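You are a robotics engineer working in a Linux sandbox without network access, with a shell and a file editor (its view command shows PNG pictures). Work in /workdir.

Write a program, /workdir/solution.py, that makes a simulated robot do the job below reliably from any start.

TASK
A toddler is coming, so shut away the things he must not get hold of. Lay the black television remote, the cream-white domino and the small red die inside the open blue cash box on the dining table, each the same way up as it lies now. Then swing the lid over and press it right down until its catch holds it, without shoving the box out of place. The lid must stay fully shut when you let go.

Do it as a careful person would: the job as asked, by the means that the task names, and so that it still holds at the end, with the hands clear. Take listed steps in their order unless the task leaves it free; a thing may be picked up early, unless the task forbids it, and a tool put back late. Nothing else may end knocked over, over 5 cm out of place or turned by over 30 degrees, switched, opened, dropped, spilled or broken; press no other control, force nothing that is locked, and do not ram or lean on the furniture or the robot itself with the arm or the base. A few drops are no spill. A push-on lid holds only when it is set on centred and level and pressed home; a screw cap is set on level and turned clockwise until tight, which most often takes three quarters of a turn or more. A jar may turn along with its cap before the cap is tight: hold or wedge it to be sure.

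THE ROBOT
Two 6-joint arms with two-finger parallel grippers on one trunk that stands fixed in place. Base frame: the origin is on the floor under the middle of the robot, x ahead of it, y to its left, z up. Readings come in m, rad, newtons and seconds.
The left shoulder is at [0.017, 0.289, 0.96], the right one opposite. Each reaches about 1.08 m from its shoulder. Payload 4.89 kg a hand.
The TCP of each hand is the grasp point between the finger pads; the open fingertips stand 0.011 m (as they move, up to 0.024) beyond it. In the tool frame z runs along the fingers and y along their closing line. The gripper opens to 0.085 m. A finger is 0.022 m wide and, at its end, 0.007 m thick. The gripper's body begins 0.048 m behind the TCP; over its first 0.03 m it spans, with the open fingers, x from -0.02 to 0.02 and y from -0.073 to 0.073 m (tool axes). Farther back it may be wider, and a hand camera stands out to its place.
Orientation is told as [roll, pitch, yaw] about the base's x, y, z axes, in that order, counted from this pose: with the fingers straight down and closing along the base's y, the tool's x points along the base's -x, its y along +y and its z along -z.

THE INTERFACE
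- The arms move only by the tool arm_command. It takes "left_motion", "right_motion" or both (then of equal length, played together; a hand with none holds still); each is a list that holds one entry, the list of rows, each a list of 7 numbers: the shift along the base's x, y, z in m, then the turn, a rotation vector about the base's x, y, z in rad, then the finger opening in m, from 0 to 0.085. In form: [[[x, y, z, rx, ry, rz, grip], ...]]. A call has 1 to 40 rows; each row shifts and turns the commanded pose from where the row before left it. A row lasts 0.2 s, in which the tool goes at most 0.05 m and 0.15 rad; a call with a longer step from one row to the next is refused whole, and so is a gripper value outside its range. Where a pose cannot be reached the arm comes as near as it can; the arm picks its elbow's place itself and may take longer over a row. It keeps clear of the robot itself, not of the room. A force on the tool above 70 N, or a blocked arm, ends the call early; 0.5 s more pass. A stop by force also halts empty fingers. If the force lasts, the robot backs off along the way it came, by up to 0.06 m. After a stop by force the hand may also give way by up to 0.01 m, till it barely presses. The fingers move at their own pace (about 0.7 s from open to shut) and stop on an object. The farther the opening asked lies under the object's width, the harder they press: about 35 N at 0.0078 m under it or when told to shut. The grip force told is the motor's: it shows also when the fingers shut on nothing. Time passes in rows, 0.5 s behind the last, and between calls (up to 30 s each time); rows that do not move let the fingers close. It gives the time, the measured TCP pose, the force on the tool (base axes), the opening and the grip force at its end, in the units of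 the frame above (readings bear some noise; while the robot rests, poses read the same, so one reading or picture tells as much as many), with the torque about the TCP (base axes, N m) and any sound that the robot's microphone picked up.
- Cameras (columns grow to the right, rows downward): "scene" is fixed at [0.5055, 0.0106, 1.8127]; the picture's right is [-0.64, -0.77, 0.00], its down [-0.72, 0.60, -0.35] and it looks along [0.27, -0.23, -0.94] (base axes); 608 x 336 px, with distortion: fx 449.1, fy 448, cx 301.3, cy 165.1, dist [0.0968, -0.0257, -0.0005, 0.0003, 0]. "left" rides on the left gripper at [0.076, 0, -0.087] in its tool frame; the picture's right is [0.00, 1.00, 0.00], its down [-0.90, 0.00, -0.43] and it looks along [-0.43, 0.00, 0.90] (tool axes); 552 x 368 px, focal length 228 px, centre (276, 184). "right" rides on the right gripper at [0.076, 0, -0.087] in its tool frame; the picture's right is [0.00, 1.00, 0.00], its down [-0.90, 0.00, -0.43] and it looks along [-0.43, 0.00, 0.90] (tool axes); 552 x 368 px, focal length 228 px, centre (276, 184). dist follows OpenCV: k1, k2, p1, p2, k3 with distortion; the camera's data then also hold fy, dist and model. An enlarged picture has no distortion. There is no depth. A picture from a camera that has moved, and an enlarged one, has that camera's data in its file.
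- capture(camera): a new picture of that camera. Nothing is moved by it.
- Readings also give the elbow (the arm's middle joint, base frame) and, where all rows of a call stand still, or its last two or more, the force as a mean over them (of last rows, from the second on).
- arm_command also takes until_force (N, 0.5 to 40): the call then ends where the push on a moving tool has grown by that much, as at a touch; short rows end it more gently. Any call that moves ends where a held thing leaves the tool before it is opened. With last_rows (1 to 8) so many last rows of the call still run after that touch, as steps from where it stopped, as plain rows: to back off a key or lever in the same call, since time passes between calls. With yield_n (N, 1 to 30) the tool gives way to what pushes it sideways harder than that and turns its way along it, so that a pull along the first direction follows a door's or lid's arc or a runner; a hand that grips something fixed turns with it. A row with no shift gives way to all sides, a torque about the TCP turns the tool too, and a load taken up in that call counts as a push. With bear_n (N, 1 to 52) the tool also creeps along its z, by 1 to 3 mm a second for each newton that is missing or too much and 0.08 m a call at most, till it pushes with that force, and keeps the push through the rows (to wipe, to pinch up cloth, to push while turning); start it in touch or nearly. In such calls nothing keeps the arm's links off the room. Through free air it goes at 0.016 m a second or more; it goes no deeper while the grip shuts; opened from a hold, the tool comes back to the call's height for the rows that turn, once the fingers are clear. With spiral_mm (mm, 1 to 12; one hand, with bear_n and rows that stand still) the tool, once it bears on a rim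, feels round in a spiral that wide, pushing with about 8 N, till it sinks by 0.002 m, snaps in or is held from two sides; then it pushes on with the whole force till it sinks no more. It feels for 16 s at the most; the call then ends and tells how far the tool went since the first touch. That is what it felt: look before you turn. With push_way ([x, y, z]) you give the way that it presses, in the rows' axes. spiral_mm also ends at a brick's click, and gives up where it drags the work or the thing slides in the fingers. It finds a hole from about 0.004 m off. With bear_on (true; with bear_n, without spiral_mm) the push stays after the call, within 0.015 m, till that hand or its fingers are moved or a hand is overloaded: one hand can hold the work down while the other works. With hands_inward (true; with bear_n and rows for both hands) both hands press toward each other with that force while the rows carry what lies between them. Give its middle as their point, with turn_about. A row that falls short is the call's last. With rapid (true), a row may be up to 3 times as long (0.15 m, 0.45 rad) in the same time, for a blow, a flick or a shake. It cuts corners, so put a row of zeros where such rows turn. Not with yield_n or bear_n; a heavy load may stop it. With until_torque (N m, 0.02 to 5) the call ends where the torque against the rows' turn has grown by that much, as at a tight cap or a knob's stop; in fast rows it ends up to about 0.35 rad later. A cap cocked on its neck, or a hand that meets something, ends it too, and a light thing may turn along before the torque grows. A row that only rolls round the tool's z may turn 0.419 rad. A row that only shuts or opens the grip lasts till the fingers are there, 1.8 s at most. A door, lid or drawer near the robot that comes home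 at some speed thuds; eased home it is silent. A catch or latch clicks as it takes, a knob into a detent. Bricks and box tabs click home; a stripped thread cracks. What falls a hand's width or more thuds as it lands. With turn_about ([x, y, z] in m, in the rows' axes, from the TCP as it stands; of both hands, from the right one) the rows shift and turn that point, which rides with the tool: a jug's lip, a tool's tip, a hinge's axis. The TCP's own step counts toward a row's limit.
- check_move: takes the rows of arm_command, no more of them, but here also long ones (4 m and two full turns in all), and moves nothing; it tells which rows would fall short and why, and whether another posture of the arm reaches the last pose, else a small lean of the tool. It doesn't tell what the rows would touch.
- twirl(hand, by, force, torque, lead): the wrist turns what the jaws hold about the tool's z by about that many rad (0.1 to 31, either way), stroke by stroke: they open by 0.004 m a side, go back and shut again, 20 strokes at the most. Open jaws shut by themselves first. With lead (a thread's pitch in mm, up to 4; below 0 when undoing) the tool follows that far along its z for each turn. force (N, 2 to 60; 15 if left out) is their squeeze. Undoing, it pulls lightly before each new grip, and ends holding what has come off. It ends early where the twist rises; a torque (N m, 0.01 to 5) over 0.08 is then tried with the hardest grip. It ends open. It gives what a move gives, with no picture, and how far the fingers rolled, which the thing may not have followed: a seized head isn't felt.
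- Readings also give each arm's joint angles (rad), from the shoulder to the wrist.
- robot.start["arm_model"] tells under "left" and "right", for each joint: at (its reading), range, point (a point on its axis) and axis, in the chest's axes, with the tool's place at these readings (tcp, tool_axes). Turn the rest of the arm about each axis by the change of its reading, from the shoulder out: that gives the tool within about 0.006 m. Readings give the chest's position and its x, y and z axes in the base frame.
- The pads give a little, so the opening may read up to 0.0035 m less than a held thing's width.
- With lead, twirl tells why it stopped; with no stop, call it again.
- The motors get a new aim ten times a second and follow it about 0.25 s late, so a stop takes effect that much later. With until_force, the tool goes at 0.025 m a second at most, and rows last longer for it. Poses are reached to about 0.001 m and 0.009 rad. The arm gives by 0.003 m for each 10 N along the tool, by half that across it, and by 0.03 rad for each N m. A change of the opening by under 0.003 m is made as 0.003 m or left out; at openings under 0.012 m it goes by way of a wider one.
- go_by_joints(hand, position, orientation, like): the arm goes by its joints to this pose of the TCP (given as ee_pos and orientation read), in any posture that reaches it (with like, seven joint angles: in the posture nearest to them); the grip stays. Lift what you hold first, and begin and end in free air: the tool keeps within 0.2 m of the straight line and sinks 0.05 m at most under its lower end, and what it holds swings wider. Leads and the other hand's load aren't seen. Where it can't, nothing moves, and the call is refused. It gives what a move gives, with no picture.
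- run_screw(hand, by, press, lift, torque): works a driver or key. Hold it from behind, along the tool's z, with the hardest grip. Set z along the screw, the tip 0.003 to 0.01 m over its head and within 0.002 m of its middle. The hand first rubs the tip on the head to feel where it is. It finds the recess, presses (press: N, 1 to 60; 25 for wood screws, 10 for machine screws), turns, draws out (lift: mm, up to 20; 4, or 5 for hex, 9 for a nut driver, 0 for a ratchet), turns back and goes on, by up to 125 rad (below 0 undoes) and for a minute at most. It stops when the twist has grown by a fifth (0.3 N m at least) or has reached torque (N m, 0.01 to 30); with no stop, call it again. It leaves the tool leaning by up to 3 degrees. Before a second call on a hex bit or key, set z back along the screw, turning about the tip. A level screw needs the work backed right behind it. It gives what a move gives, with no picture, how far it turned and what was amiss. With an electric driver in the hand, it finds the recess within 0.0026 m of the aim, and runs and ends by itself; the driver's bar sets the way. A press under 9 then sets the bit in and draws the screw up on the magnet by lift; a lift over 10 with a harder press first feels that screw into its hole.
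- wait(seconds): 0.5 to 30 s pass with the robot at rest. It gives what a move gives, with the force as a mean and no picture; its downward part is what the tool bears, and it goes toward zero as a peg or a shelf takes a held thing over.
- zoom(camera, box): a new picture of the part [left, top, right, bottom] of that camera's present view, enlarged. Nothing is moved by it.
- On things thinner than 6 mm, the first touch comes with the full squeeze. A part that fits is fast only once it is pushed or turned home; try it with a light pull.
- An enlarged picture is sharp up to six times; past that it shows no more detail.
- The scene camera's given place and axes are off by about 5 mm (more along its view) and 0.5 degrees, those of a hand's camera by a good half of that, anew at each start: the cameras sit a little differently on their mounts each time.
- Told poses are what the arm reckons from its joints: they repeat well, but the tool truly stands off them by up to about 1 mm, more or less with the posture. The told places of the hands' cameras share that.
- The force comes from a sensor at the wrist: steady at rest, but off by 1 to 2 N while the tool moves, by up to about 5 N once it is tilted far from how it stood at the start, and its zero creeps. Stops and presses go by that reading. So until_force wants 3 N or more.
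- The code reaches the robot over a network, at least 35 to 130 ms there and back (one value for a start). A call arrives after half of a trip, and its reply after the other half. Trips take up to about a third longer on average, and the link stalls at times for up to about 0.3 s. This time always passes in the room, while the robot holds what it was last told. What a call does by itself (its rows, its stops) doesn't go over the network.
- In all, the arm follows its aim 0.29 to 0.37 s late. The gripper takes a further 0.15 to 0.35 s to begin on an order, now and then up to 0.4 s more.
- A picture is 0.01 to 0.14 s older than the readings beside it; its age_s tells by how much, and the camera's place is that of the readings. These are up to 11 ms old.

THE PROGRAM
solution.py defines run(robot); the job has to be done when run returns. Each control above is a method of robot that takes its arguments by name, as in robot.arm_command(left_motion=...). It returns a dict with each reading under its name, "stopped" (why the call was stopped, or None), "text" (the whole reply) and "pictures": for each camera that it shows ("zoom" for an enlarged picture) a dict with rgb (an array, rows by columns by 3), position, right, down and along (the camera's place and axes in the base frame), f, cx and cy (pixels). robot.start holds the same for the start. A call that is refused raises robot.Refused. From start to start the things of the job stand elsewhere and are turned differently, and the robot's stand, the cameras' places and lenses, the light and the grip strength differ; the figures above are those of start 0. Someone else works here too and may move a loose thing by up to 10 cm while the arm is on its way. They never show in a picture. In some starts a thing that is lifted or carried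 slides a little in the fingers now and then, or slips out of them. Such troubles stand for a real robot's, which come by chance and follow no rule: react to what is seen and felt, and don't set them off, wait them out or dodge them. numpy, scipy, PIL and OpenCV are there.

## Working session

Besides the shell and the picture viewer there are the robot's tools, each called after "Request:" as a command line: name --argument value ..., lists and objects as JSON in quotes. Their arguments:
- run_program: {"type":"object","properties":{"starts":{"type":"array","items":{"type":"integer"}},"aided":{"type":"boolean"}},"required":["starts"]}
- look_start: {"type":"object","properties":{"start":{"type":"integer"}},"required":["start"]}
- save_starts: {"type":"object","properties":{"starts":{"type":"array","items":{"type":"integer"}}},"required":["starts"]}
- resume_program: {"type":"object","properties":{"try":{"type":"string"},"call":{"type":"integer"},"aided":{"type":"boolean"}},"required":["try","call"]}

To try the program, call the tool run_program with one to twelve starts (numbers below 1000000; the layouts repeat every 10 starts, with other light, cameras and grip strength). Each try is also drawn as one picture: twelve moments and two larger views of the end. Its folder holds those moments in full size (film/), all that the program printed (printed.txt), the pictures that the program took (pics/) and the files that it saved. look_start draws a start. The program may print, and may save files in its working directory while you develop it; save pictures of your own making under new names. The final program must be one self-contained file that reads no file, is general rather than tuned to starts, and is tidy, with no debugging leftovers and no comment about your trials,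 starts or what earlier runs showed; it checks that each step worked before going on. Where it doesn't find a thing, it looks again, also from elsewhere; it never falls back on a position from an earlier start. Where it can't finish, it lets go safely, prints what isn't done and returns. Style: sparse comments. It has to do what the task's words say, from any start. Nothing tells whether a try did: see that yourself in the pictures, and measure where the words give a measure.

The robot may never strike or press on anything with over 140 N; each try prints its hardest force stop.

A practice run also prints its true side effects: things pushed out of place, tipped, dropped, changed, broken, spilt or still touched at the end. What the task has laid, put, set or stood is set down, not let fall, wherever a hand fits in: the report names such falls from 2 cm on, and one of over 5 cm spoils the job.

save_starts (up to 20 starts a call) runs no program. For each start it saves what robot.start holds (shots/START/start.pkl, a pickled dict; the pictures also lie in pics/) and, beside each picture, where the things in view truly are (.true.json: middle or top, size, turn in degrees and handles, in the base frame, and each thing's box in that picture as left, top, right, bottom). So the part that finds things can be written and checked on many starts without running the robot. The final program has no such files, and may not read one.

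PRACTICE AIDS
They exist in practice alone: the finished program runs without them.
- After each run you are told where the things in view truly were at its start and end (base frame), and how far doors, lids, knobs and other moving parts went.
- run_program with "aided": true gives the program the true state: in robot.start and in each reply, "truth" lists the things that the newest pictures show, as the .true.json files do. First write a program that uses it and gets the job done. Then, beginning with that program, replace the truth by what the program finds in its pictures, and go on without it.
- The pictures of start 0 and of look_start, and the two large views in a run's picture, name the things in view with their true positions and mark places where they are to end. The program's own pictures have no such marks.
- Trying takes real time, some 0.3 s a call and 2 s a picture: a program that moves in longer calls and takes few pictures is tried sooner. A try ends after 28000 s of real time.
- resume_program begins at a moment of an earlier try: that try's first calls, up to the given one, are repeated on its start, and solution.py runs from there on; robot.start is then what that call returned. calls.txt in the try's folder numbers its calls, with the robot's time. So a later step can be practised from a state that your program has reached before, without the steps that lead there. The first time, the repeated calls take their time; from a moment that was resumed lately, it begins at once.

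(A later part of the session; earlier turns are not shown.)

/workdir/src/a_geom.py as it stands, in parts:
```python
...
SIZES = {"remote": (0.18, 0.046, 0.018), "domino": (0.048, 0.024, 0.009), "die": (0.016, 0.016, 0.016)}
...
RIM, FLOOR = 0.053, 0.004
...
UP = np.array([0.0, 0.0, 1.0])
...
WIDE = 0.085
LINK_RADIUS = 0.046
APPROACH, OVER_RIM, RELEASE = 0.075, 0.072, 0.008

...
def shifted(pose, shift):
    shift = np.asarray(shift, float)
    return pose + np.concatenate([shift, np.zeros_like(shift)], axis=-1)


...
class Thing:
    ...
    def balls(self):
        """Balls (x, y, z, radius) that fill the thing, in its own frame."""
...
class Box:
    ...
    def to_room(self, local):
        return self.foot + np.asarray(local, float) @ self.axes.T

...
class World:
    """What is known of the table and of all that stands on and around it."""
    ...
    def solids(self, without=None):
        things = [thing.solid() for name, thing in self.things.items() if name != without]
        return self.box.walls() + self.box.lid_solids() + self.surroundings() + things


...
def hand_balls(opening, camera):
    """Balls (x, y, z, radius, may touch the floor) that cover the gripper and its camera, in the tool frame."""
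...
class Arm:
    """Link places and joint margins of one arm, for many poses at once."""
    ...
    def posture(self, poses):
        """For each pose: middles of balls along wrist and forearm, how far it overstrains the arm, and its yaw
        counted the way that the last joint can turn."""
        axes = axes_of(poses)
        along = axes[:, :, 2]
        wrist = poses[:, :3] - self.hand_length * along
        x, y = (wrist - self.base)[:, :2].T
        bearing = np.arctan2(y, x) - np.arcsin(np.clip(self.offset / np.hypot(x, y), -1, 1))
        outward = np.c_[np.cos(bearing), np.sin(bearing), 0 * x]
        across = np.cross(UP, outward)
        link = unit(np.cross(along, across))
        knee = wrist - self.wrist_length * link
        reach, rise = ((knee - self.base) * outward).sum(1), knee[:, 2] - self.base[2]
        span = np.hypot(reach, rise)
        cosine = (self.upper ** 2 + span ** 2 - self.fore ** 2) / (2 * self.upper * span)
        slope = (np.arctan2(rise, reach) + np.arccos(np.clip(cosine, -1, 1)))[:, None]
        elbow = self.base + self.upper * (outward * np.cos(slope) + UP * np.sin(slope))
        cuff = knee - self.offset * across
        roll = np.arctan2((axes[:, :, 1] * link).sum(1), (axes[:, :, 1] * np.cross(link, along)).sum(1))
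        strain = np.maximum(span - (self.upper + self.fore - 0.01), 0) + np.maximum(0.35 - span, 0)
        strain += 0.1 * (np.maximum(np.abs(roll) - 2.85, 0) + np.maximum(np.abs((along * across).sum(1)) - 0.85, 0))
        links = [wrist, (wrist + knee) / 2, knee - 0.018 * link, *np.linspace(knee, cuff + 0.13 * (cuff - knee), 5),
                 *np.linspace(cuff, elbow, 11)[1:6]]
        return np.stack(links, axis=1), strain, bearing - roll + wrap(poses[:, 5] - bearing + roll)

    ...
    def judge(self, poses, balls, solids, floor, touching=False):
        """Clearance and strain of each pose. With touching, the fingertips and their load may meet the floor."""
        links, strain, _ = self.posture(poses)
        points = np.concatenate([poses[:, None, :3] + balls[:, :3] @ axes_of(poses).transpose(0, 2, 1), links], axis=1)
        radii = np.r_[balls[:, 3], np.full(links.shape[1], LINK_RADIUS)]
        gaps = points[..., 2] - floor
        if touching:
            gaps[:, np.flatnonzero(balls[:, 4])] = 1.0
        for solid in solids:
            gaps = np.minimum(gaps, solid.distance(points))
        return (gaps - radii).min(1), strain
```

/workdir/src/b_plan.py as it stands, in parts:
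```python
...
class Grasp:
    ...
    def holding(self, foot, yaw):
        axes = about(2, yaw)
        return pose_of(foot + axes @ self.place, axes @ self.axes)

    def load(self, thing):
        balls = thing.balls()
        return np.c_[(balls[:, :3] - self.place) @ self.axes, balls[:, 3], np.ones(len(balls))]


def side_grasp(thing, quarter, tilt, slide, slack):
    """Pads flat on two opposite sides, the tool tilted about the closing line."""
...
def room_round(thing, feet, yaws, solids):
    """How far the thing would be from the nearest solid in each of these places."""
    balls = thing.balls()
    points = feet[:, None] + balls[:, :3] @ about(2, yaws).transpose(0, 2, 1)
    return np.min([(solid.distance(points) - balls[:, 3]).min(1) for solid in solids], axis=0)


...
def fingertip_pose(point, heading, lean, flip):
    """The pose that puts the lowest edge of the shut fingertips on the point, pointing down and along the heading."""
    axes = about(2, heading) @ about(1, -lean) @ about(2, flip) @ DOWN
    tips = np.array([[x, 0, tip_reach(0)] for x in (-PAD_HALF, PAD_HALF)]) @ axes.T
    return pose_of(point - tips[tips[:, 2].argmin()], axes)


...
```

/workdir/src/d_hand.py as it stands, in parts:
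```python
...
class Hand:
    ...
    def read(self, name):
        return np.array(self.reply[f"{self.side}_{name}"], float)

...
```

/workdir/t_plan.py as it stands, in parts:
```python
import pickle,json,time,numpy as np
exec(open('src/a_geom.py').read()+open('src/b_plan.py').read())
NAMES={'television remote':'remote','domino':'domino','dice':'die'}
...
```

```bash
cd /workdir && python - <<'E'
s=open('src/a_geom.py').read()
s=s.replace("LINK_RADIUS = 0.046\n","LINK_RADII = np.repeat([0.052, 0.065], [5, 9])\n")
s=s.replace("""        links = [wrist, (wrist + knee) / 2, knee - 0.018 * link, *np.linspace(knee, cuff + 0.13 * (cuff - knee), 5),
                 *np.linspace(cuff, elbow, 11)[1:6]]""","""        links = [wrist, (wrist + knee) / 2, knee - 0.018 * link, *np.linspace(knee, cuff, 5)[1:],
                 *np.linspace(cuff, elbow, 15)[1:8]]""")
s=s.replace("radii = np.r_[balls[:, 3], np.full(links.shape[1], LINK_RADIUS)]","radii = np.r_[balls[:, 3], LINK_RADII]")
s=s.replace("np.repeat([0.052, 0.065], [5, 9])","np.repeat([0.052, 0.058, 0.065], [5, 1, 8])")
open('src/a_geom.py','w').write(s)
E
python t_plan.py
```

```text
0 remote w0.046 o0.064 cost 1.0 2.4 sl-0.015 [30. -4. 82.] c0.036 slot [-0.015 -0.006] [ -0. -30.  -0.] c0.014 | path c0.022 s0.000 z1.077 x0.788 t 0.9 0.9
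   slide 5.5 [-0.  -0.1  0. ] [ 26. -15.  60.] [0.02442652]
0 domino w0.048 o0.066 cost 0.1 1.5 sl0.000 [-6.  8. 38.] c0.021 slot [-0.045  0.044] [-10.   0.  90.] c0.009 | path c0.018 s0.000 z1.000 x0.690 t 1.9 0.7
0 die w0.016 o0.034 cost 0.6 1.9 sl0.000 [ 38.  13. -71.] c0.031 slot [-0.06  -0.056] [-40.   0.  90.] c0.009 | path c0.024 s0.000 z0.912 x0.691 t 0.7 0.7
  lid [ 0.79 -0.23  1.01  0.   -0.35  0.  ] [ 0.8  -0.    0.89 -0.67 -0.38  0.13]
   slide inf [-0.04  0.    0.  ] [  0. -10.   0.] [0.05501094]
1 remote w0.046 o0.064 cost 1.7 2.8 sl-0.030 [ 24.  18. 127.] c0.038 slot [-0.01  -0.006] [ -0. -30.  -0.] c0.014 | path c0.024 s0.000 z1.071 x0.820 t 2.6 0.8
   slide 6.2 [-0.  -0.1  0. ] [40. -0. 90.] [0.02270008]
1 domino w0.024 o0.042 cost 0.4 4.7 sl0.000 [30.  3. 95.] c0.035 slot [-0.06   0.048] [ 21. -21.  45.] c0.004 | path c0.023 s0.000 z0.897 x0.691 t 1.6 0.7
1 die w0.016 o0.034 cost 0.8 3.7 sl0.000 [ 43.  14. -72.] c0.020 slot [-0.045 -0.056] [-43. -12. 105.] c0.005 | path c0.022 s0.000 z0.896 x0.691 t 0.4 0.7
  lid [ 0.78 -0.18  1.01  0.   -0.35  0.  ] [ 0.78  0.05  0.89 -0.67 -0.38  0.13]
2 remote w0.046 o0.064 cost 1.8 2.8 sl-0.030 [ 21.  21. 135.] c0.038 slot [-0.01  -0.006] [ -0. -30.  -0.] c0.014 | path c0.027 s0.000 z1.072 x0.727 t 5.6 0.9
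   slide inf [-0.071 -0.071  0.   ] [ 28. -28.  45.] [0.02197021]
2 domino w0.024 o0.042 cost 0.4 4.7 sl0.000 [30.  2. 93.] c0.035 slot [-0.06   0.048] [ 21. -21.  45.] c0.004 | path c0.024 s0.000 z0.902 x0.691 t 1.6 0.7
2 die w0.016 o0.034 cost 0.0 3.6 sl0.000 [ -3.  -4. -40.] c0.035 slot [-0.075 -0.056] [  -5.    1. -105.] c0.003 | path c0.022 s0.000 z1.068 x0.805 t 0.7 0.7
  lid [ 0.78 -0.18  1.01  0.   -0.35  0.  ] [ 0.78  0.05  0.89 -0.67 -0.38  0.13]
3 remote w0.046 o0.064 cost 1.6 2.7 sl-0.030 [29. -8. 75.] c0.038 slot [-0.01  -0.006] [  0. -30.   0.] c0.014 | path c0.026 s0.000 z1.070 x0.825 t 5.8 0.8
3 domino w0.024 o0.042 cost 0.5 4.8 sl0.000 [ 23.  20. 131.] c0.035 slot [-0.06   0.048] [ 21. -21.  45.] c0.004 | path c0.026 s0.000 z1.012 x0.690 t 0.6 0.6
3 die w0.016 o0.034 cost 0.0 3.5 sl0.000 [ 1. -5. 10.] c0.031 slot [-0.075 -0.056] [  -5.    1. -105.] c0.003 | path c0.021 s0.000 z1.064 x0.805 t 0.4 0.7
  lid [ 0.78 -0.18  1.01  0.   -0.35  0.  ] [ 0.78  0.05  0.89 -0.67 -0.38  0.13]
4 remote w0.046 o0.064 cost 1.8 2.9 sl-0.030 [-14. -27. -27.] c0.017 slot [-0.01  -0.006] [ -0. -30.  -0.] c0.014 | path c0.023 s0.000 z1.068 x0.798 t 4.6 0.7
   slide inf [-0.  -0.1  0. ] [29. -8. 75.] [0.03518967]
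4 domino w0.024 o0.042 cost 0.3 4.8 sl0.000 [ 17.  25. -34.] c0.035 slot [-0.06   0.048] [  21.  -21. -135.] c0.004 | path c0.023 s0.000 z1.013 x0.691 t 1.9 0.6
4 die w0.016 o0.034 cost 0.0 3.4 sl0.000 [ 0. -5.  1.] c0.041 slot [-0.075 -0.056] [  -5.    1. -105.] c0.004 | path c0.020 s0.000 z1.063 x0.805 t 0.6 0.7
  lid [ 0.78 -0.18  1.01  0.   -0.35  0.  ] [ 0.78  0.05  0.89 -0.67 -0.38  0.13]
5 remote w0.046 o0.064 cost 1.5 3.0 sl0.030 [-2. 30.  4.] c0.025 slot [-0.01  -0.006] [ -0. -30. 180.] c0.014 | path c0.025 s0.000 z1.074 x0.787 t 4.3 0.8
5 domino w0.024 o0.042 cost 0.6 4.8 sl0.000 [ 20. -23.  41.] c0.017 slot [-0.06   0.048] [ 21. -21.  45.] c0.004 | path c0.026 s0.000 z0.915 x0.695 t 0.8 0.7
5 die w0.016 o0.034 cost 0.0 3.5 sl0.000 [ 1. -5. 17.] c0.041 slot [-0.075 -0.056] [  -5.    1. -105.] c0.004 | path c0.022 s0.000 z0.971 x0.696 t 0.6 0.7
  lid [ 0.78 -0.18  1.01  0.   -0.35  0.  ] [ 0.78  0.05  0.89 -0.67 -0.38  0.13]
6 remote w0.046 o0.064 cost 1.0 2.0 sl-0.015 [ -2. -30.  -4.] c0.019 slot [-0.01  -0.006] [ -0. -30.  -0.] c0.014 | path c0.025 s0.000 z1.070 x0.847 t 0.6 0.8
6 domino w0.024 o0.042 cost 0.1 3.4 sl0.000 [-10.  -1. -86.] c0.041 slot [-0.06   0.048] [-10.   0. -90.] c0.006 | path c0.023 s0.000 z0.910 x0.741 t 0.7 0.6
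6 die w0.016 o0.034 cost 1.0 3.8 sl0.000 [  42.  -17. -112.] c0.018 slot [-0.045 -0.056] [-43. -12. 105.] c0.005 | path c0.023 s0.000 z1.069 x0.875 t 0.4 0.8
  lid [ 0.84 -0.28  1.01  0.   -0.35  0.  ] [ 0.85 -0.05  0.89 -0.67 -0.38  0.13]
7 remote w0.046 o0.064 cost 1.1 2.5 sl-0.015 [ 28.  11. 111.] c0.038 slot [-0.015 -0.006] [  0. -30.   0.] c0.013 | path c0.021 s0.000 z1.005 x0.690 t 0.8 0.8
   slide inf [-0.  -0.1  0. ] [30. -0. 90.] [0.02738553]
7 domino w0.048 o0.066 cost 0.1 1.6 sl0.000 [ 10.   2. -78.] c0.022 slot [-0.045  0.044] [-10.   0.  90.] c0.009 | path c0.021 s0.000 z0.894 x0.693 t 1.8 0.7
7 die w0.016 o0.034 cost 0.6 1.9 sl0.000 [-14.  38.  20.] c0.031 slot [-0.06  -0.056] [-40.   0.  90.] c0.009 | path c0.021 s0.000 z1.001 x0.694 t 0.8 0.7
  lid [ 0.79 -0.23  1.01  0.   -0.35  0.  ] [ 0.8  -0.    0.89 -0.67 -0.38  0.13]
8 remote w0.046 o0.064 cost 1.1 2.5 sl-0.015 [ 30.   5. 100.] c0.038 slot [-0.015 -0.006] [ -0. -30.  -0.] c0.014 | path c0.026 s0.000 z1.070 x0.844 t 0.9 0.8
8 domino w0.048 o0.066 cost 0.0 1.5 sl0.000 [-2. 10. 12.] c0.043 slot [-0.045  0.044] [-10.   0.  90.] c0.009 | path c0.024 s0.000 z1.064 x0.776 t 0.8 0.7
8 die w0.016 o0.034 cost 0.6 1.9 sl0.000 [ 36.  18. -64.] c0.031 slot [-0.06  -0.056] [-40.   0.  90.] c0.009 | path c0.023 s0.000 z0.899 x0.690 t 0.8 0.7
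  lid [ 0.79 -0.23  1.01  0.   -0.35  0.  ] [ 0.8  -0.    0.89 -0.67 -0.38  0.13]
9 remote w0.046 o0.064 cost 1.0 2.4 sl-0.015 [30. -2. 86.] c0.038 slot [-0.015 -0.006] [ -0. -30.  -0.] c0.014 | path c0.027 s0.000 z1.071 x0.816 t 0.9 0.8
   slide 7.7 [-0.038 -0.092  0.   ] [ 35. -20.  60.] [0.03172911]
9 domino w0.048 o0.066 cost 0.0 1.4 sl0.000 [  2.  10. -14.] c0.043 slot [-0.045  0.044] [-10.   0.  90.] c0.009 | path c0.021 s0.000 z0.897 x0.692 t 1.8 0.7
9 die w0.016 o0.034 cost 0.8 1.9 sl0.000 [-37. -15. 112.] c0.027 slot [-0.06  -0.056] [-40.   0.  90.] c0.009 | path c0.022 s0.000 z1.066 x0.813 t 0.7 0.7
  lid [ 0.79 -0.23  1.01  0.   -0.35  0.  ] [ 0.8  -0.    0.89 -0.67 -0.38  0.13]
```

```bash
cd /workdir && cat > g6.py <<'E'
import pickle,json,time,numpy as np
exec(open('src/a_geom.py').read()+open('src/b_plan.py').read())
np.set_printoptions(suppress=True,linewidth=200,precision=3)
st=pickle.load(open('shots/1/start.pkl','rb')); arm=Arm(st,'right')
for c in ((0.88,-0.03),(0.93,-0.13)):
  box=Box(np.array([*c,.79]),0.); world=World(box)
  def best(name,quarter,xs,ys,yaws):
    th=Thing(name,box.foot,0,SIZES[name]); out=[]
    x,y,yaw=(v.ravel() for v in np.meshgrid(xs,ys,yaws)); feet=box.to_room(np.c_[x,y,0*x+FLOOR])
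    room=room_round(th,feet,yaw,world.solids(name)); k=room>0.004; x,y,yaw,feet,room=x[k],y[k],yaw[k],feet[k],room[k]
    for tilt in np.arange(-45,46,5):
        g=side_grasp(th,quarter,np.radians(tilt),0,0.01); P=g.holding(feet,yaw)
        cl,sr=arm.judge(P,hand_balls(g.width+.008,arm.camera),world.solids(name),.794,True); sr+=arm.posture(shifted(P,UP*OVER_RIM))[1]
        sc=np.minimum(cl,room+0.004)-10*(sr>0); i=sc.argmax(); out.append((round(sc[i],4),tilt,round(x[i],3),round(y[i],3),round(np.degrees(yaw[i])),np.degrees(P[i,3:]).round()))
    for o in sorted(out,key=lambda o:-o[0])[:4]: print('   ',name,quarter,*o)
  print(c); world.things={}
  for yy in (0,-0.006,-0.012,-0.018): best('remote',0,np.arange(-.025,.026,.005),[yy],np.radians([0,180]))
  for ry in (-0.006,-0.012,-0.05):
    print(' remote at',ry); world.things={'remote':Thing('remote',box.to_room([-0.01,ry,FLOOR]),0,SIZES['remote'])}
    for n,q in (('domino',0),('domino',1),('die',0)): best(n,q,np.arange(-.09,.05,.005),np.arange(-.06,.065,.004),np.radians(np.arange(0,360,15)))
E
time python g6.py
```

```text
(0.88, -0.03)
    remote 0 0.0098 -45 -0.02 0 0 [  0. -45.   0.]
    remote 0 0.0087 -40 -0.025 0 0 [  0. -40.   0.]
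    remote 0 0.0087 -35 -0.025 0 0 [  0. -35.   0.]
    remote 0 0.0087 35 -0.025 0 180 [ -0. -35. 180.]
    remote 0 0.0098 -45 -0.02 -0.006 0 [  0. -45.   0.]
    remote 0 0.0087 -40 -0.025 -0.006 0 [  0. -40.   0.]
    remote 0 0.0087 -35 -0.025 -0.006 0 [  0. -35.   0.]
    remote 0 0.0087 35 -0.02 -0.006 180 [ -0. -35. 180.]
    remote 0 0.008 -40 -0.025 -0.012 0 [  0. -40.   0.]
    remote 0 0.008 -35 -0.025 -0.012 0 [  0. -35.   0.]
    remote 0 0.0071 -45 -0.025 -0.012 0 [  0. -45.   0.]
    remote 0 0.0018 -30 -0.025 -0.012 0 [  0. -30.   0.]
    remote 0 0.0022 -30 -0.025 -0.018 0 [  0. -30.   0.]
    remote 0 0.002 -40 -0.025 -0.018 0 [  0. -40.   0.]
    remote 0 0.002 -35 -0.025 -0.018 0 [  0. -35.   0.]
    remote 0 0.0014 -45 -0.025 -0.018 0 [  0. -45.   0.]
 remote at -0.006
    domino 0 0.007 -10 -0.065 0.048 270 [-10.   0. -90.]
    domino 0 0.007 10 -0.065 0.048 90 [-10.   0.  90.]
    domino 0 0.0046 30 -0.06 0.048 240 [  26.  -15. -120.]
    domino 0 0.0042 -30 -0.06 0.048 45 [ 21. -21.  45.]
    domino 1 0.0023 -10 -0.055 0.044 195 [-10.  -3. -75.]
    domino 1 0.0023 10 -0.055 0.044 15 [-10.  -3. 105.]
    domino 1 0.0017 -15 -0.055 0.04 195 [-14.  -4. -75.]
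    domino 1 0.0017 15 -0.055 0.04 15 [-14.  -4. 105.]
    die 0 0.0098 -10 -0.065 0.044 270 [-10.   0. -90.]
    die 0 0.0098 10 -0.065 0.044 90 [-10.   0.  90.]
    die 0 0.0066 5 -0.07 -0.048 270 [  5.  -0. -90.]
    die 0 0.0065 -30 -0.06 0.052 45 [ 21. -21.  45.]
 remote at -0.012
    domino 0 0.0076 -10 -0.065 0.044 270 [-10.   0. -90.]
    domino 0 0.0076 10 -0.065 0.044 90 [-10.   0.  90.]
    domino 0 0.0069 40 -0.045 0.048 225 [  28.  -28. -135.]
    domino 0 0.0067 35 -0.05 0.048 225 [  25.  -25. -135.]
    domino 1 0.0037 -15 -0.05 0.036 195 [-14.  -4. -75.]
    domino 1 0.0037 15 -0.05 0.036 15 [-14.  -4. 105.]
    domino 1 0.0023 -10 -0.055 0.044 195 [-10.  -3. -75.]
    domino 1 0.0023 10 -0.055 0.044 15 [-10.  -3. 105.]
    die 0 0.0103 35 -0.05 0.048 225 [  25.  -25. -135.]
    die 0 0.0101 30 -0.055 0.048 225 [  21.  -21. -135.]
    die 0 0.01 40 -0.045 0.048 225 [  28.  -28. -135.]
    die 0 0.0098 -10 -0.065 0.044 270 [-10.   0. -90.]
 remote at -0.05
    domino 0 0.0172 30 -0.045 0.024 225 [  21.  -21. -135.]
    domino 0 0.0168 -35 -0.05 0.02 15 [  9. -34.  15.]
    domino 0 0.0166 -30 -0.055 0.02 15 [  8. -29.  15.]
    domino 0 0.0163 -40 -0.045 0.02 15 [ 10. -39.  15.]
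    domino 1 0.0126 30 -0.04 0.024 135 [  21.  -21. -135.]
    domino 1 0.011 35 -0.04 0.032 135 [  25.  -25. -135.]
    domino 1 0.0104 -30 -0.05 0.024 300 [ 15. -26.  30.]
    domino 1 0.0102 -25 -0.045 0.016 210 [-22. -12. -60.]
    die 0 0.0209 -30 -0.05 0.02 15 [  8. -29.  15.]
    die 0 0.0206 -35 -0.045 0.02 15 [  9. -34.  15.]
    die 0 0.0192 -40 -0.04 0.02 15 [ 10. -39.  15.]
    die 0 0.0183 -25 -0.05 0.012 285 [-24.  -6. -75.]
(0.93, -0.13)
    remote 0 0.0109 -30 -0.02 0 0 [  0. -30.   0.]
    remote 0 0.0098 -45 -0.02 0 0 [  0. -45.   0.]
    remote 0 0.0087 -40 -0.025 0 0 [  0. -40.   0.]
    remote 0 0.0087 -35 -0.025 0 0 [  0. -35.   0.]
    remote 0 0.0109 -30 -0.02 -0.006 0 [  0. -30.   0.]
    remote 0 0.0098 -45 -0.02 -0.006 0 [  0. -45.   0.]
    remote 0 0.0087 -40 -0.025 -0.006 0 [  0. -40.   0.]
    remote 0 0.0087 -35 -0.025 -0.006 0 [  0. -35.   0.]
    remote 0 0.0081 -30 -0.025 -0.012 0 [  0. -30.   0.]
    remote 0 0.008 -40 -0.025 -0.012 0 [  0. -40.   0.]
    remote 0 0.008 -35 -0.025 -0.012 0 [  0. -35.   0.]
    remote 0 0.0071 -45 -0.025 -0.012 0 [  0. -45.   0.]
    remote 0 0.0027 -25 -0.025 -0.018 0 [  0. -25.   0.]
    remote 0 0.0022 -30 -0.025 -0.018 0 [  0. -30.   0.]
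    remote 0 0.002 -40 -0.025 -0.018 0 [  0. -40.   0.]
    remote 0 0.002 -35 -0.025 -0.018 0 [  0. -35.   0.]
 remote at -0.006
    domino 0 0.007 -10 -0.065 0.048 270 [-10.   0. -90.]
    domino 0 0.007 10 -0.065 0.048 90 [-10.   0.  90.]
    domino 0 0.0067 30 -0.055 0.048 240 [  26.  -15. -120.]
    domino 0 0.0065 -25 -0.06 0.048 60 [ 22. -12.  60.]
    domino 1 0.006 -10 -0.055 0.036 180 [-10.   0. -90.]
    domino 1 0.006 10 -0.055 0.036 0 [-10.   0.  90.]
    domino 1 0.0044 -5 -0.055 0.052 180 [ -5.   0. -90.]
    domino 1 0.0044 5 -0.055 0.052 0 [-5.  0. 90.]
    die 0 0.0109 -10 -0.065 0.044 270 [-10.   0. -90.]
    die 0 0.0109 10 -0.065 0.044 90 [-10.   0.  90.]
    die 0 0.0086 -25 -0.06 0.048 60 [ 22. -12.  60.]
    die 0 0.0086 25 -0.06 0.048 240 [  22.  -12. -120.]
 remote at -0.012
    domino 0 0.011 -10 -0.06 0.044 270 [-10.   0. -90.]
    domino 0 0.011 10 -0.06 0.044 90 [-10.   0.  90.]
    domino 0 0.0086 30 -0.05 0.048 240 [  26.  -15. -120.]
    domino 0 0.0074 -15 -0.065 0.04 270 [-15.   0. -90.]
    domino 1 0.006 -10 -0.055 0.036 180 [-10.   0. -90.]
    domino 1 0.006 10 -0.055 0.036 0 [-10.   0.  90.]
    domino 1 0.0044 -5 -0.055 0.052 180 [ -5.   0. -90.]
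    domino 1 0.0044 5 -0.055 0.052 0 [-5.  0. 90.]
    die 0 0.0146 -10 -0.06 0.04 270 [-10.   0. -90.]
    die 0 0.0146 10 -0.06 0.04 90 [-10.   0.  90.]
    die 0 0.0121 30 -0.05 0.048 240 [  26.  -15. -120.]
    die 0 0.0116 -15 -0.065 0.036 270 [-15.   0. -90.]
 remote at -0.05
    domino 0 0.0211 30 -0.04 0.032 225 [  21.  -21. -135.]
    domino 0 0.0208 -25 -0.04 0.016 285 [-24.  -6. -75.]
    domino 0 0.0208 25 -0.04 0.016 105 [-24.  -6. 105.]
    domino 0 0.0193 -20 -0.045 0.02 285 [-19.  -5. -75.]
    domino 1 0.0173 30 -0.035 0.028 135 [  21.  -21. -135.]
    domino 1 0.016 -25 -0.04 0.012 195 [-24.  -6. -75.]
    domino 1 0.016 -20 -0.04 0.02 195 [-19.  -5. -75.]
    domino 1 0.016 20 -0.04 0.02 15 [-19.  -5. 105.]
    die 0 0.0238 30 -0.04 0.024 210 [  15.  -26. -150.]
    die 0 0.0223 -25 -0.045 0.016 285 [-24.  -6. -75.]
    die 0 0.0223 25 -0.045 0.016 105 [-24.  -6. 105.]
    die 0 0.0218 35 -0.035 0.024 210 [  17.  -30. -150.]
real	0m32.972s
user	1m2.942s
sys	0m2.258s
```

```bash
cd /workdir && cat > g7.py <<'E'
import os; os.environ['OMP_NUM_THREADS']='1'; os.environ['OPENBLAS_NUM_THREADS']='1'
import pickle,json,time,sys,numpy as np
exec(open('src/a_geom.py').read()+open('src/b_plan.py').read())
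from scipy.optimize import differential_evolution
np.set_printoptions(suppress=True,linewidth=200,precision=3)
st=pickle.load(open('shots/1/start.pkl','rb')); arm=Arm(st,'right')
c=(0.88,-0.03); box=Box(np.array([*c,.79]),0.); world=World(box)
order=sys.argv[1].split(','); dq=int(sys.argv[2])
from functools import lru_cache
@lru_cache(None)
def G(n,t,sl): 
    g=side_grasp(Thing(n,box.foot,0,SIZES[n]),dq if n=='domino' else 0,np.radians(t),sl,0.01); return g,hand_balls(g.width+.008,arm.camera)
def ev(v,show=False):
    world.things={}; sc=[]
    for n in order:
        i=['remote','domino','die'].index(n); x,y,yaw,t=v[4*i:4*i+4]
        th=Thing(n,box.to_room([x,y,FLOOR]),yaw,SIZES[n]); g,b=G(n,round(t),-0.02 if n=='remote' else 0)
        P=g.holding(th.foot,yaw)[None]; S=world.solids()
        cl,sr=arm.judge(P,b,S,.794,True); sr+=arm.posture(shifted(P,UP*OVER_RIM))[1]
        room=room_round(th,th.foot[None],np.array([yaw]),S)[0]
        sc.append(min(cl[0],room+0.003)-2*sr[0]); world.things[n]=th
        if show: print(n,'%.3f %.3f yaw %.0f tilt %.0f'%(x,y,np.degrees(yaw),t),np.degrees(P[0,3:]).round(),cl,room,sr)
    sc=np.array(sc); return -(sc.min()+0.1*sc.mean())
for seed in range(2):
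    r=differential_evolution(ev,[(-.03,.03),(-.03,.03),(-.7,.7),(-45,0)]+[(-.1,.03),(-.07,.07),(-1.57,1.57) if dq==0 else (0,3.14),(-45,45)]+[(-.1,.03),(-.07,.07),(-1.57,1.57),(-45,45)],seed=seed,popsize=6,maxiter=450,polish=False,tol=0,recombination=0.6)
    print(order,dq,-r.fun); ev(r.x,True)
E
(timeout 550 python g7.py remote,domino,die 0 > g7a.txt; timeout 250 python g7.py remote,domino,die 1 >> g7a.txt) & (timeout 550 python g7.py die,domino,remote 0 > g7b.txt;  timeout 250 python g7.py remote,die,domino 0 >> g7b.txt); wait; cat g7a.txt g7b.txt
```

```text
['remote', 'domino', 'die'] 0 0.0004377403742314907
remote 0.004 0.030 yaw -11 tilt -43 [ -8. -42. -11.] [-0.] 0.010290817555530152 [0.]
domino -0.022 -0.026 yaw -44 tilt 11 [  8.   8. -44.] [0.007] 0.014152332170641827 [0.]
die -0.072 -0.019 yaw -6 tilt -20 [ -2. -20.  -6.] [0.015] 0.01554481166080145 [0.]
['remote', 'domino', 'die'] 0 0.007502753806685673
remote -0.025 0.029 yaw 17 tilt -45 [ 13. -43.  17.] [0.007] 0.00413381747057579 [0.]
domino -0.022 -0.026 yaw -44 tilt 11 [  8.   8. -44.] [0.007] 0.003781095333088745 [0.]
die -0.070 -0.050 yaw -88 tilt 4 [  4.   0. -88.] [0.008] 0.021442119147963942 [0.]
['remote', 'domino', 'die'] 1 0.003323579499694939
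remote -0.013 -0.002 yaw -2 tilt -39 [ -1. -39.  -2.] [0.02] 0.01674912382691391 [0.]
domino -0.019 0.069 yaw 90 tilt 42 [ -0. -42. 180.] [0.006] -0.0006500702064917889 [0.]
die -0.060 0.053 yaw 58 tilt -29 [ 24. -16.  58.] [0.007] 0.017473600616272407 [0.]
['remote', 'domino', 'die'] 1 0.003254868645953518
remote 0.001 0.021 yaw 6 tilt -41 [  4. -41.   6.] [0.005] 0.025916745344541366 [0.]
domino -0.088 -0.033 yaw 126 tilt -17 [ -10.   14. -144.] [0.003] 0.0019135877652628978 [0.]
die -0.026 -0.035 yaw -54 tilt 7 [  6.   4. -54.] [0.005] 0.01943387877405677 [0.]
['die', 'domino', 'remote'] 0 0.00916495694434868
die -0.045 0.045 yaw 32 tilt -43 [ 23. -36.  32.] [0.008] 0.025621185355886866 [0.]
domino -0.080 0.026 yaw 8 tilt -18 [  3. -18.   8.] [0.008] 0.005329998890596501 [0.]
remote -0.003 -0.004 yaw 10 tilt -31 [  6. -30.  10.] [0.008] 0.005372422266711462 [0.]
['die', 'domino', 'remote'] 0 0.009121151706925483
die -0.049 0.046 yaw 39 tilt -30 [ 19. -23.  39.] [0.008] 0.023954259972657668 [0.]
domino -0.082 0.024 yaw 6 tilt -18 [  2. -18.   6.] [0.008] 0.005394315224385784 [0.]
remote -0.004 -0.001 yaw 16 tilt -29 [  8. -28.  16.] [0.008] 0.005567360129524477 [0.]
['remote', 'die', 'domino'] 0 0.006648741439758136
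remote -0.023 -0.013 yaw -25 tilt -39 [-17. -35. -25.] [0.011] 0.0088009652578322 [0.]
die -0.055 0.054 yaw 57 tilt -30 [ 25. -16.  57.] [0.006] 0.013943760693427051 [0.]
domino -0.089 -0.039 yaw 37 tilt 18 [-11.  14.  37.] [0.006] 0.0029164195052629417 [0.]
['remote', 'die', 'domino'] 0 0.006621984638316129
remote -0.013 -0.000 yaw 0 tilt -38 [  0. -38.   0.] [0.02] 0.0168971455473464 [0.]
die -0.064 0.045 yaw -90 tilt -10 [-10.  -0. -90.] [0.01] 0.013568443895812868 [0.]
domino -0.068 -0.053 yaw -89 tilt 3 [  3.   0. -89.] [0.005] 0.0024603093530581347 [0.]
```

```bash
cd /workdir && cat > g8.py <<'E'
import os; os.environ['OMP_NUM_THREADS']='1'; os.environ['OPENBLAS_NUM_THREADS']='1'
import pickle,json,time,sys,numpy as np
exec(open('src/a_geom.py').read()+open('src/b_plan.py').read())
np.set_printoptions(suppress=True,linewidth=200,precision=3)
st=pickle.load(open('shots/1/start.pkl','rb')); arm=Arm(st,'right')
c=eval(sys.argv[1]); box=Box(np.array([*c,.79]),0.); world=World(box)
def best(name,quarter,xs,ys,yaws,n=3):
    th=Thing(name,box.foot,0,SIZES[name]); out=[]
    x,y,yaw=(v.ravel() for v in np.meshgrid(xs,ys,yaws)); feet=box.to_room(np.c_[x,y,0*x+FLOOR])
    room=room_round(th,feet,yaw,world.solids(name)); k=room>0.004; x,y,yaw,feet,room=x[k],y[k],yaw[k],feet[k],room[k]
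    for tilt in np.arange(-45,46,5):
        g=side_grasp(th,quarter,np.radians(tilt),0,0.01); P=g.holding(feet,yaw)
        cl,sr=arm.judge(P,hand_balls(g.width+.008,arm.camera),world.solids(name),.794,True); sr+=arm.posture(shifted(P,UP*OVER_RIM))[1]
        sc=np.minimum(cl,room+0.003)-10*(sr>0); i=sc.argmax(); out.append((round(sc[i],4),tilt,round(x[i],3),round(y[i],3),round(np.degrees(yaw[i])),np.degrees(P[i,3:]).round()))
    out=sorted(out,key=lambda o:-o[0])
    print('   ',name,quarter,*out[0],'| by tilt',' '.join('%d:%.0f'%(o[1],1000*max(o[0],0)) for o in sorted(out,key=lambda o:o[1])))
    o=out[0]; return Thing(name,box.to_room([o[2],o[3],FLOOR]),np.radians(o[4]),SIZES[name])
A=(np.arange(-.1,.02,.005),np.arange(-.06,.065,.004),np.radians(np.arange(-90,90,15)))
for ry in (-0.008,-0.042):
  for q in (0,1):
    print(c,'remote',ry); world.things={'remote':Thing('remote',box.to_room([-0.01,ry,FLOOR]),0,SIZES['remote'])}
    world.things['domino']=best('domino',q,A[0],A[1],A[2]+q*np.pi/2); best('die',0,*A)
for tilt in (25,30,35,40,45):
  for y in (0.032,-0.006,-0.012,-0.018,-0.024):
    P=fingertip_pose(box.to_room([-0.015,y,FLOOR+0.004]),0,np.radians(tilt),0)[None]; world.things={}
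    print(tilt,y,arm.judge(P,hand_balls(0,arm.camera),world.solids(),.794,True),end='; ')
  print()
E
python g8.py "(0.88,-0.03)" > g8a.txt & python g8.py "(0.93,-0.13)" > g8b.txt; wait; cat g8a.txt g8b.txt
```

```text
(0.88, -0.03) remote -0.008
    domino 0 0.0071 -10 -0.065 0.044 -90 [-10.  -0. -90.] | by tilt -45:1 -40:-0 -35:1 -30:5 -25:3 -20:0 -15:0 -10:7 -5:0 0:0 5:0 10:0 15:0 20:0 25:0 30:0 35:0 40:0 45:0
    die 0 0.0056 5 -0.07 -0.052 -90 [  5.   0. -90.] | by tilt -45:2 -40:-0 -35:2 -30:1 -25:0 -20:0 -15:1 -10:0 -5:3 0:5 5:6 10:0 15:-0 20:2 25:0 30:0 35:0 40:0 45:0
(0.88, -0.03) remote -0.008
    domino 1 0.0028 15 -0.055 0.04 15 [-14.  -4. 105.] | by tilt -45:0 -40:0 -35:0 -30:0 -25:0 -20:0 -15:0 -10:0 -5:0 0:0 5:0 10:2 15:3 20:0 25:0 30:1 35:2 40:0 45:0
    die 0 0.0056 5 -0.07 -0.052 -90 [  5.   0. -90.] | by tilt -45:0 -40:0 -35:1 -30:1 -25:0 -20:0 -15:0 -10:0 -5:3 0:5 5:6 10:0 15:-0 20:2 25:0 30:0 35:0 40:0 45:0
(0.88, -0.03) remote -0.042
    domino 0 0.0153 -30 -0.05 0.028 30 [ 15. -26.  30.] | by tilt -45:12 -40:12 -35:13 -30:15 -25:12 -20:14 -15:10 -10:8 -5:0 0:0 5:0 10:5 15:4 20:6 25:3 30:0 35:0 40:0 45:0
    die 0 0.009 -35 -0.015 0.012 -60 [-30. -17. -60.] | by tilt -45:4 -40:7 -35:9 -30:9 -25:5 -20:0 -15:3 -10:2 -5:2 0:0 5:0 10:3 15:6 20:6 25:3 30:0 35:0 40:0 45:0
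(0.88, -0.03) remote -0.042
    domino 1 0.012 30 -0.045 0.032 135 [  21.  -21. -135.] | by tilt -45:0 -40:0 -35:0 -30:0 -25:0 -20:2 -15:0 -10:1 -5:0 0:0 5:0 10:2 15:6 20:7 25:6 30:12 35:11 40:7 45:4
    die 0 0.0074 20 -0.09 0.016 -30 [ 10.  17. -30.] | by tilt -45:4 -40:4 -35:5 -30:5 -25:6 -20:6 -15:7 -10:2 -5:0 0:0 5:0 10:5 15:6 20:7 25:5 30:0 35:0 40:0 45:0
25 0.032 (array([-0.036]), array([0.])); 25 -0.006 (array([-0.029]), array([0.])); 25 -0.012 (array([-0.027]), array([0.])); 25 -0.018 (array([-0.024]), array([0.])); 25 -0.024 (array([-0.021]), array([0.])); 
30 0.032 (array([-0.02]), array([0.])); 30 -0.006 (array([-0.013]), array([0.])); 30 -0.012 (array([-0.011]), array([0.])); 30 -0.018 (array([-0.008]), array([0.])); 30 -0.024 (array([-0.005]), array([0.])); 
35 0.032 (array([-0.006]), array([0.])); 35 -0.006 (array([0.002]), array([0.])); 35 -0.012 (array([0.003]), array([0.])); 35 -0.018 (array([0.003]), array([0.])); 35 -0.024 (array([0.003]), array([0.])); 
40 0.032 (array([0.003]), array([0.])); 40 -0.006 (array([0.003]), array([0.])); 40 -0.012 (array([0.003]), array([0.])); 40 -0.018 (array([0.003]), array([0.])); 40 -0.024 (array([0.003]), array([0.])); 
45 0.032 (array([0.004]), array([0.])); 45 -0.006 (array([0.006]), array([0.])); 45 -0.012 (array([0.006]), array([0.])); 45 -0.018 (array([0.006]), array([0.])); 45 -0.024 (array([0.004]), array([0.])); 
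(0.93, -0.13) remote -0.008
    domino 0 0.0071 -10 -0.065 0.044 -90 [-10.  -0. -90.] | by tilt -45:1 -40:3 -35:1 -30:5 -25:6 -20:3 -15:3 -10:7 -5:4 0:0 5:4 10:1 15:0 20:0 25:0 30:0 35:0 40:0 45:0
    die 0 0.007 0 -0.07 -0.052 -90 [  0.  -0. -90.] | by tilt -45:2 -40:4 -35:2 -30:5 -25:2 -20:1 -15:1 -10:2 -5:4 0:7 5:6 10:0 15:0 20:0 25:0 30:0 35:0 40:0 45:0
(0.93, -0.13) remote -0.008
    domino 1 0.006 10 -0.055 0.036 0 [-10.   0.  90.] | by tilt -45:0 -40:0 -35:0 -30:0 -25:0 -20:0 -15:0 -10:0 -5:1 0:0 5:4 10:6 15:3 20:0 25:1 30:3 35:2 40:1 45:0
    die 0 0.007 0 -0.07 -0.052 -90 [  0.  -0. -90.] | by tilt -45:0 -40:4 -35:1 -30:3 -25:1 -20:1 -15:0 -10:1 -5:4 0:7 5:6 10:0 15:0 20:-0 25:0 30:0 35:0 40:0 45:0
(0.93, -0.13) remote -0.042
    domino 0 0.0187 -20 -0.045 0.024 -75 [-19.  -5. -75.] | by tilt -45:12 -40:12 -35:13 -30:15 -25:16 -20:19 -15:14 -10:12 -5:4 0:0 5:4 10:10 15:6 20:5 25:5 30:0 35:0 40:0 45:0
    die 0 0.0109 -10 -0.085 0.02 0 [  0. -10.   0.] | by tilt -45:6 -40:7 -35:6 -30:8 -25:7 -20:7 -15:8 -10:11 -5:6 0:2 5:1 10:6 15:6 20:7 25:7 30:1 35:0 40:0 45:0
(0.93, -0.13) remote -0.042
    domino 1 0.016 20 -0.04 0.02 15 [-19.  -5. 105.] | by tilt -45:0 -40:0 -35:0 -30:0 -25:2 -20:1 -15:2 -10:3 -5:1 0:0 5:4 10:6 15:11 20:16 25:12 30:14 35:11 40:7 45:4
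    die 0 0.0103 -10 -0.085 0.02 0 [  0. -10.   0.] | by tilt -45:4 -40:6 -35:5 -30:8 -25:7 -20:6 -15:8 -10:10 -5:6 0:2 5:4 10:6 15:6 20:5 25:6 30:1 35:0 40:0 45:0
25 0.032 (array([-0.015]), array([0.])); 25 -0.006 (array([-0.009]), array([0.])); 25 -0.012 (array([-0.008]), array([0.])); 25 -0.018 (array([-0.006]), array([0.])); 25 -0.024 (array([-0.004]), array([0.])); 
30 0.032 (array([0.001]), array([0.])); 30 -0.006 (array([0.007]), array([0.])); 30 -0.012 (array([0.008]), array([0.])); 30 -0.018 (array([0.008]), array([0.])); 30 -0.024 (array([0.008]), array([0.])); 
35 0.032 (array([0.003]), array([0.])); 35 -0.006 (array([0.003]), array([0.])); 35 -0.012 (array([0.003]), array([0.])); 35 -0.018 (array([0.003]), array([0.])); 35 -0.024 (array([0.003]), array([0.])); 
40 0.032 (array([0.003]), array([0.])); 40 -0.006 (array([0.003]), array([0.])); 40 -0.012 (array([0.003]), array([0.])); 40 -0.018 (array([0.003]), array([0.])); 40 -0.024 (array([0.003]), array([0.])); 
45 0.032 (array([0.004]), array([0.])); 45 -0.006 (array([0.006]), array([0.])); 45 -0.012 (array([0.006]), array([0.])); 45 -0.018 (array([0.006]), array([0.])); 45 -0.024 (array([0.004]), array([0.])); 
```

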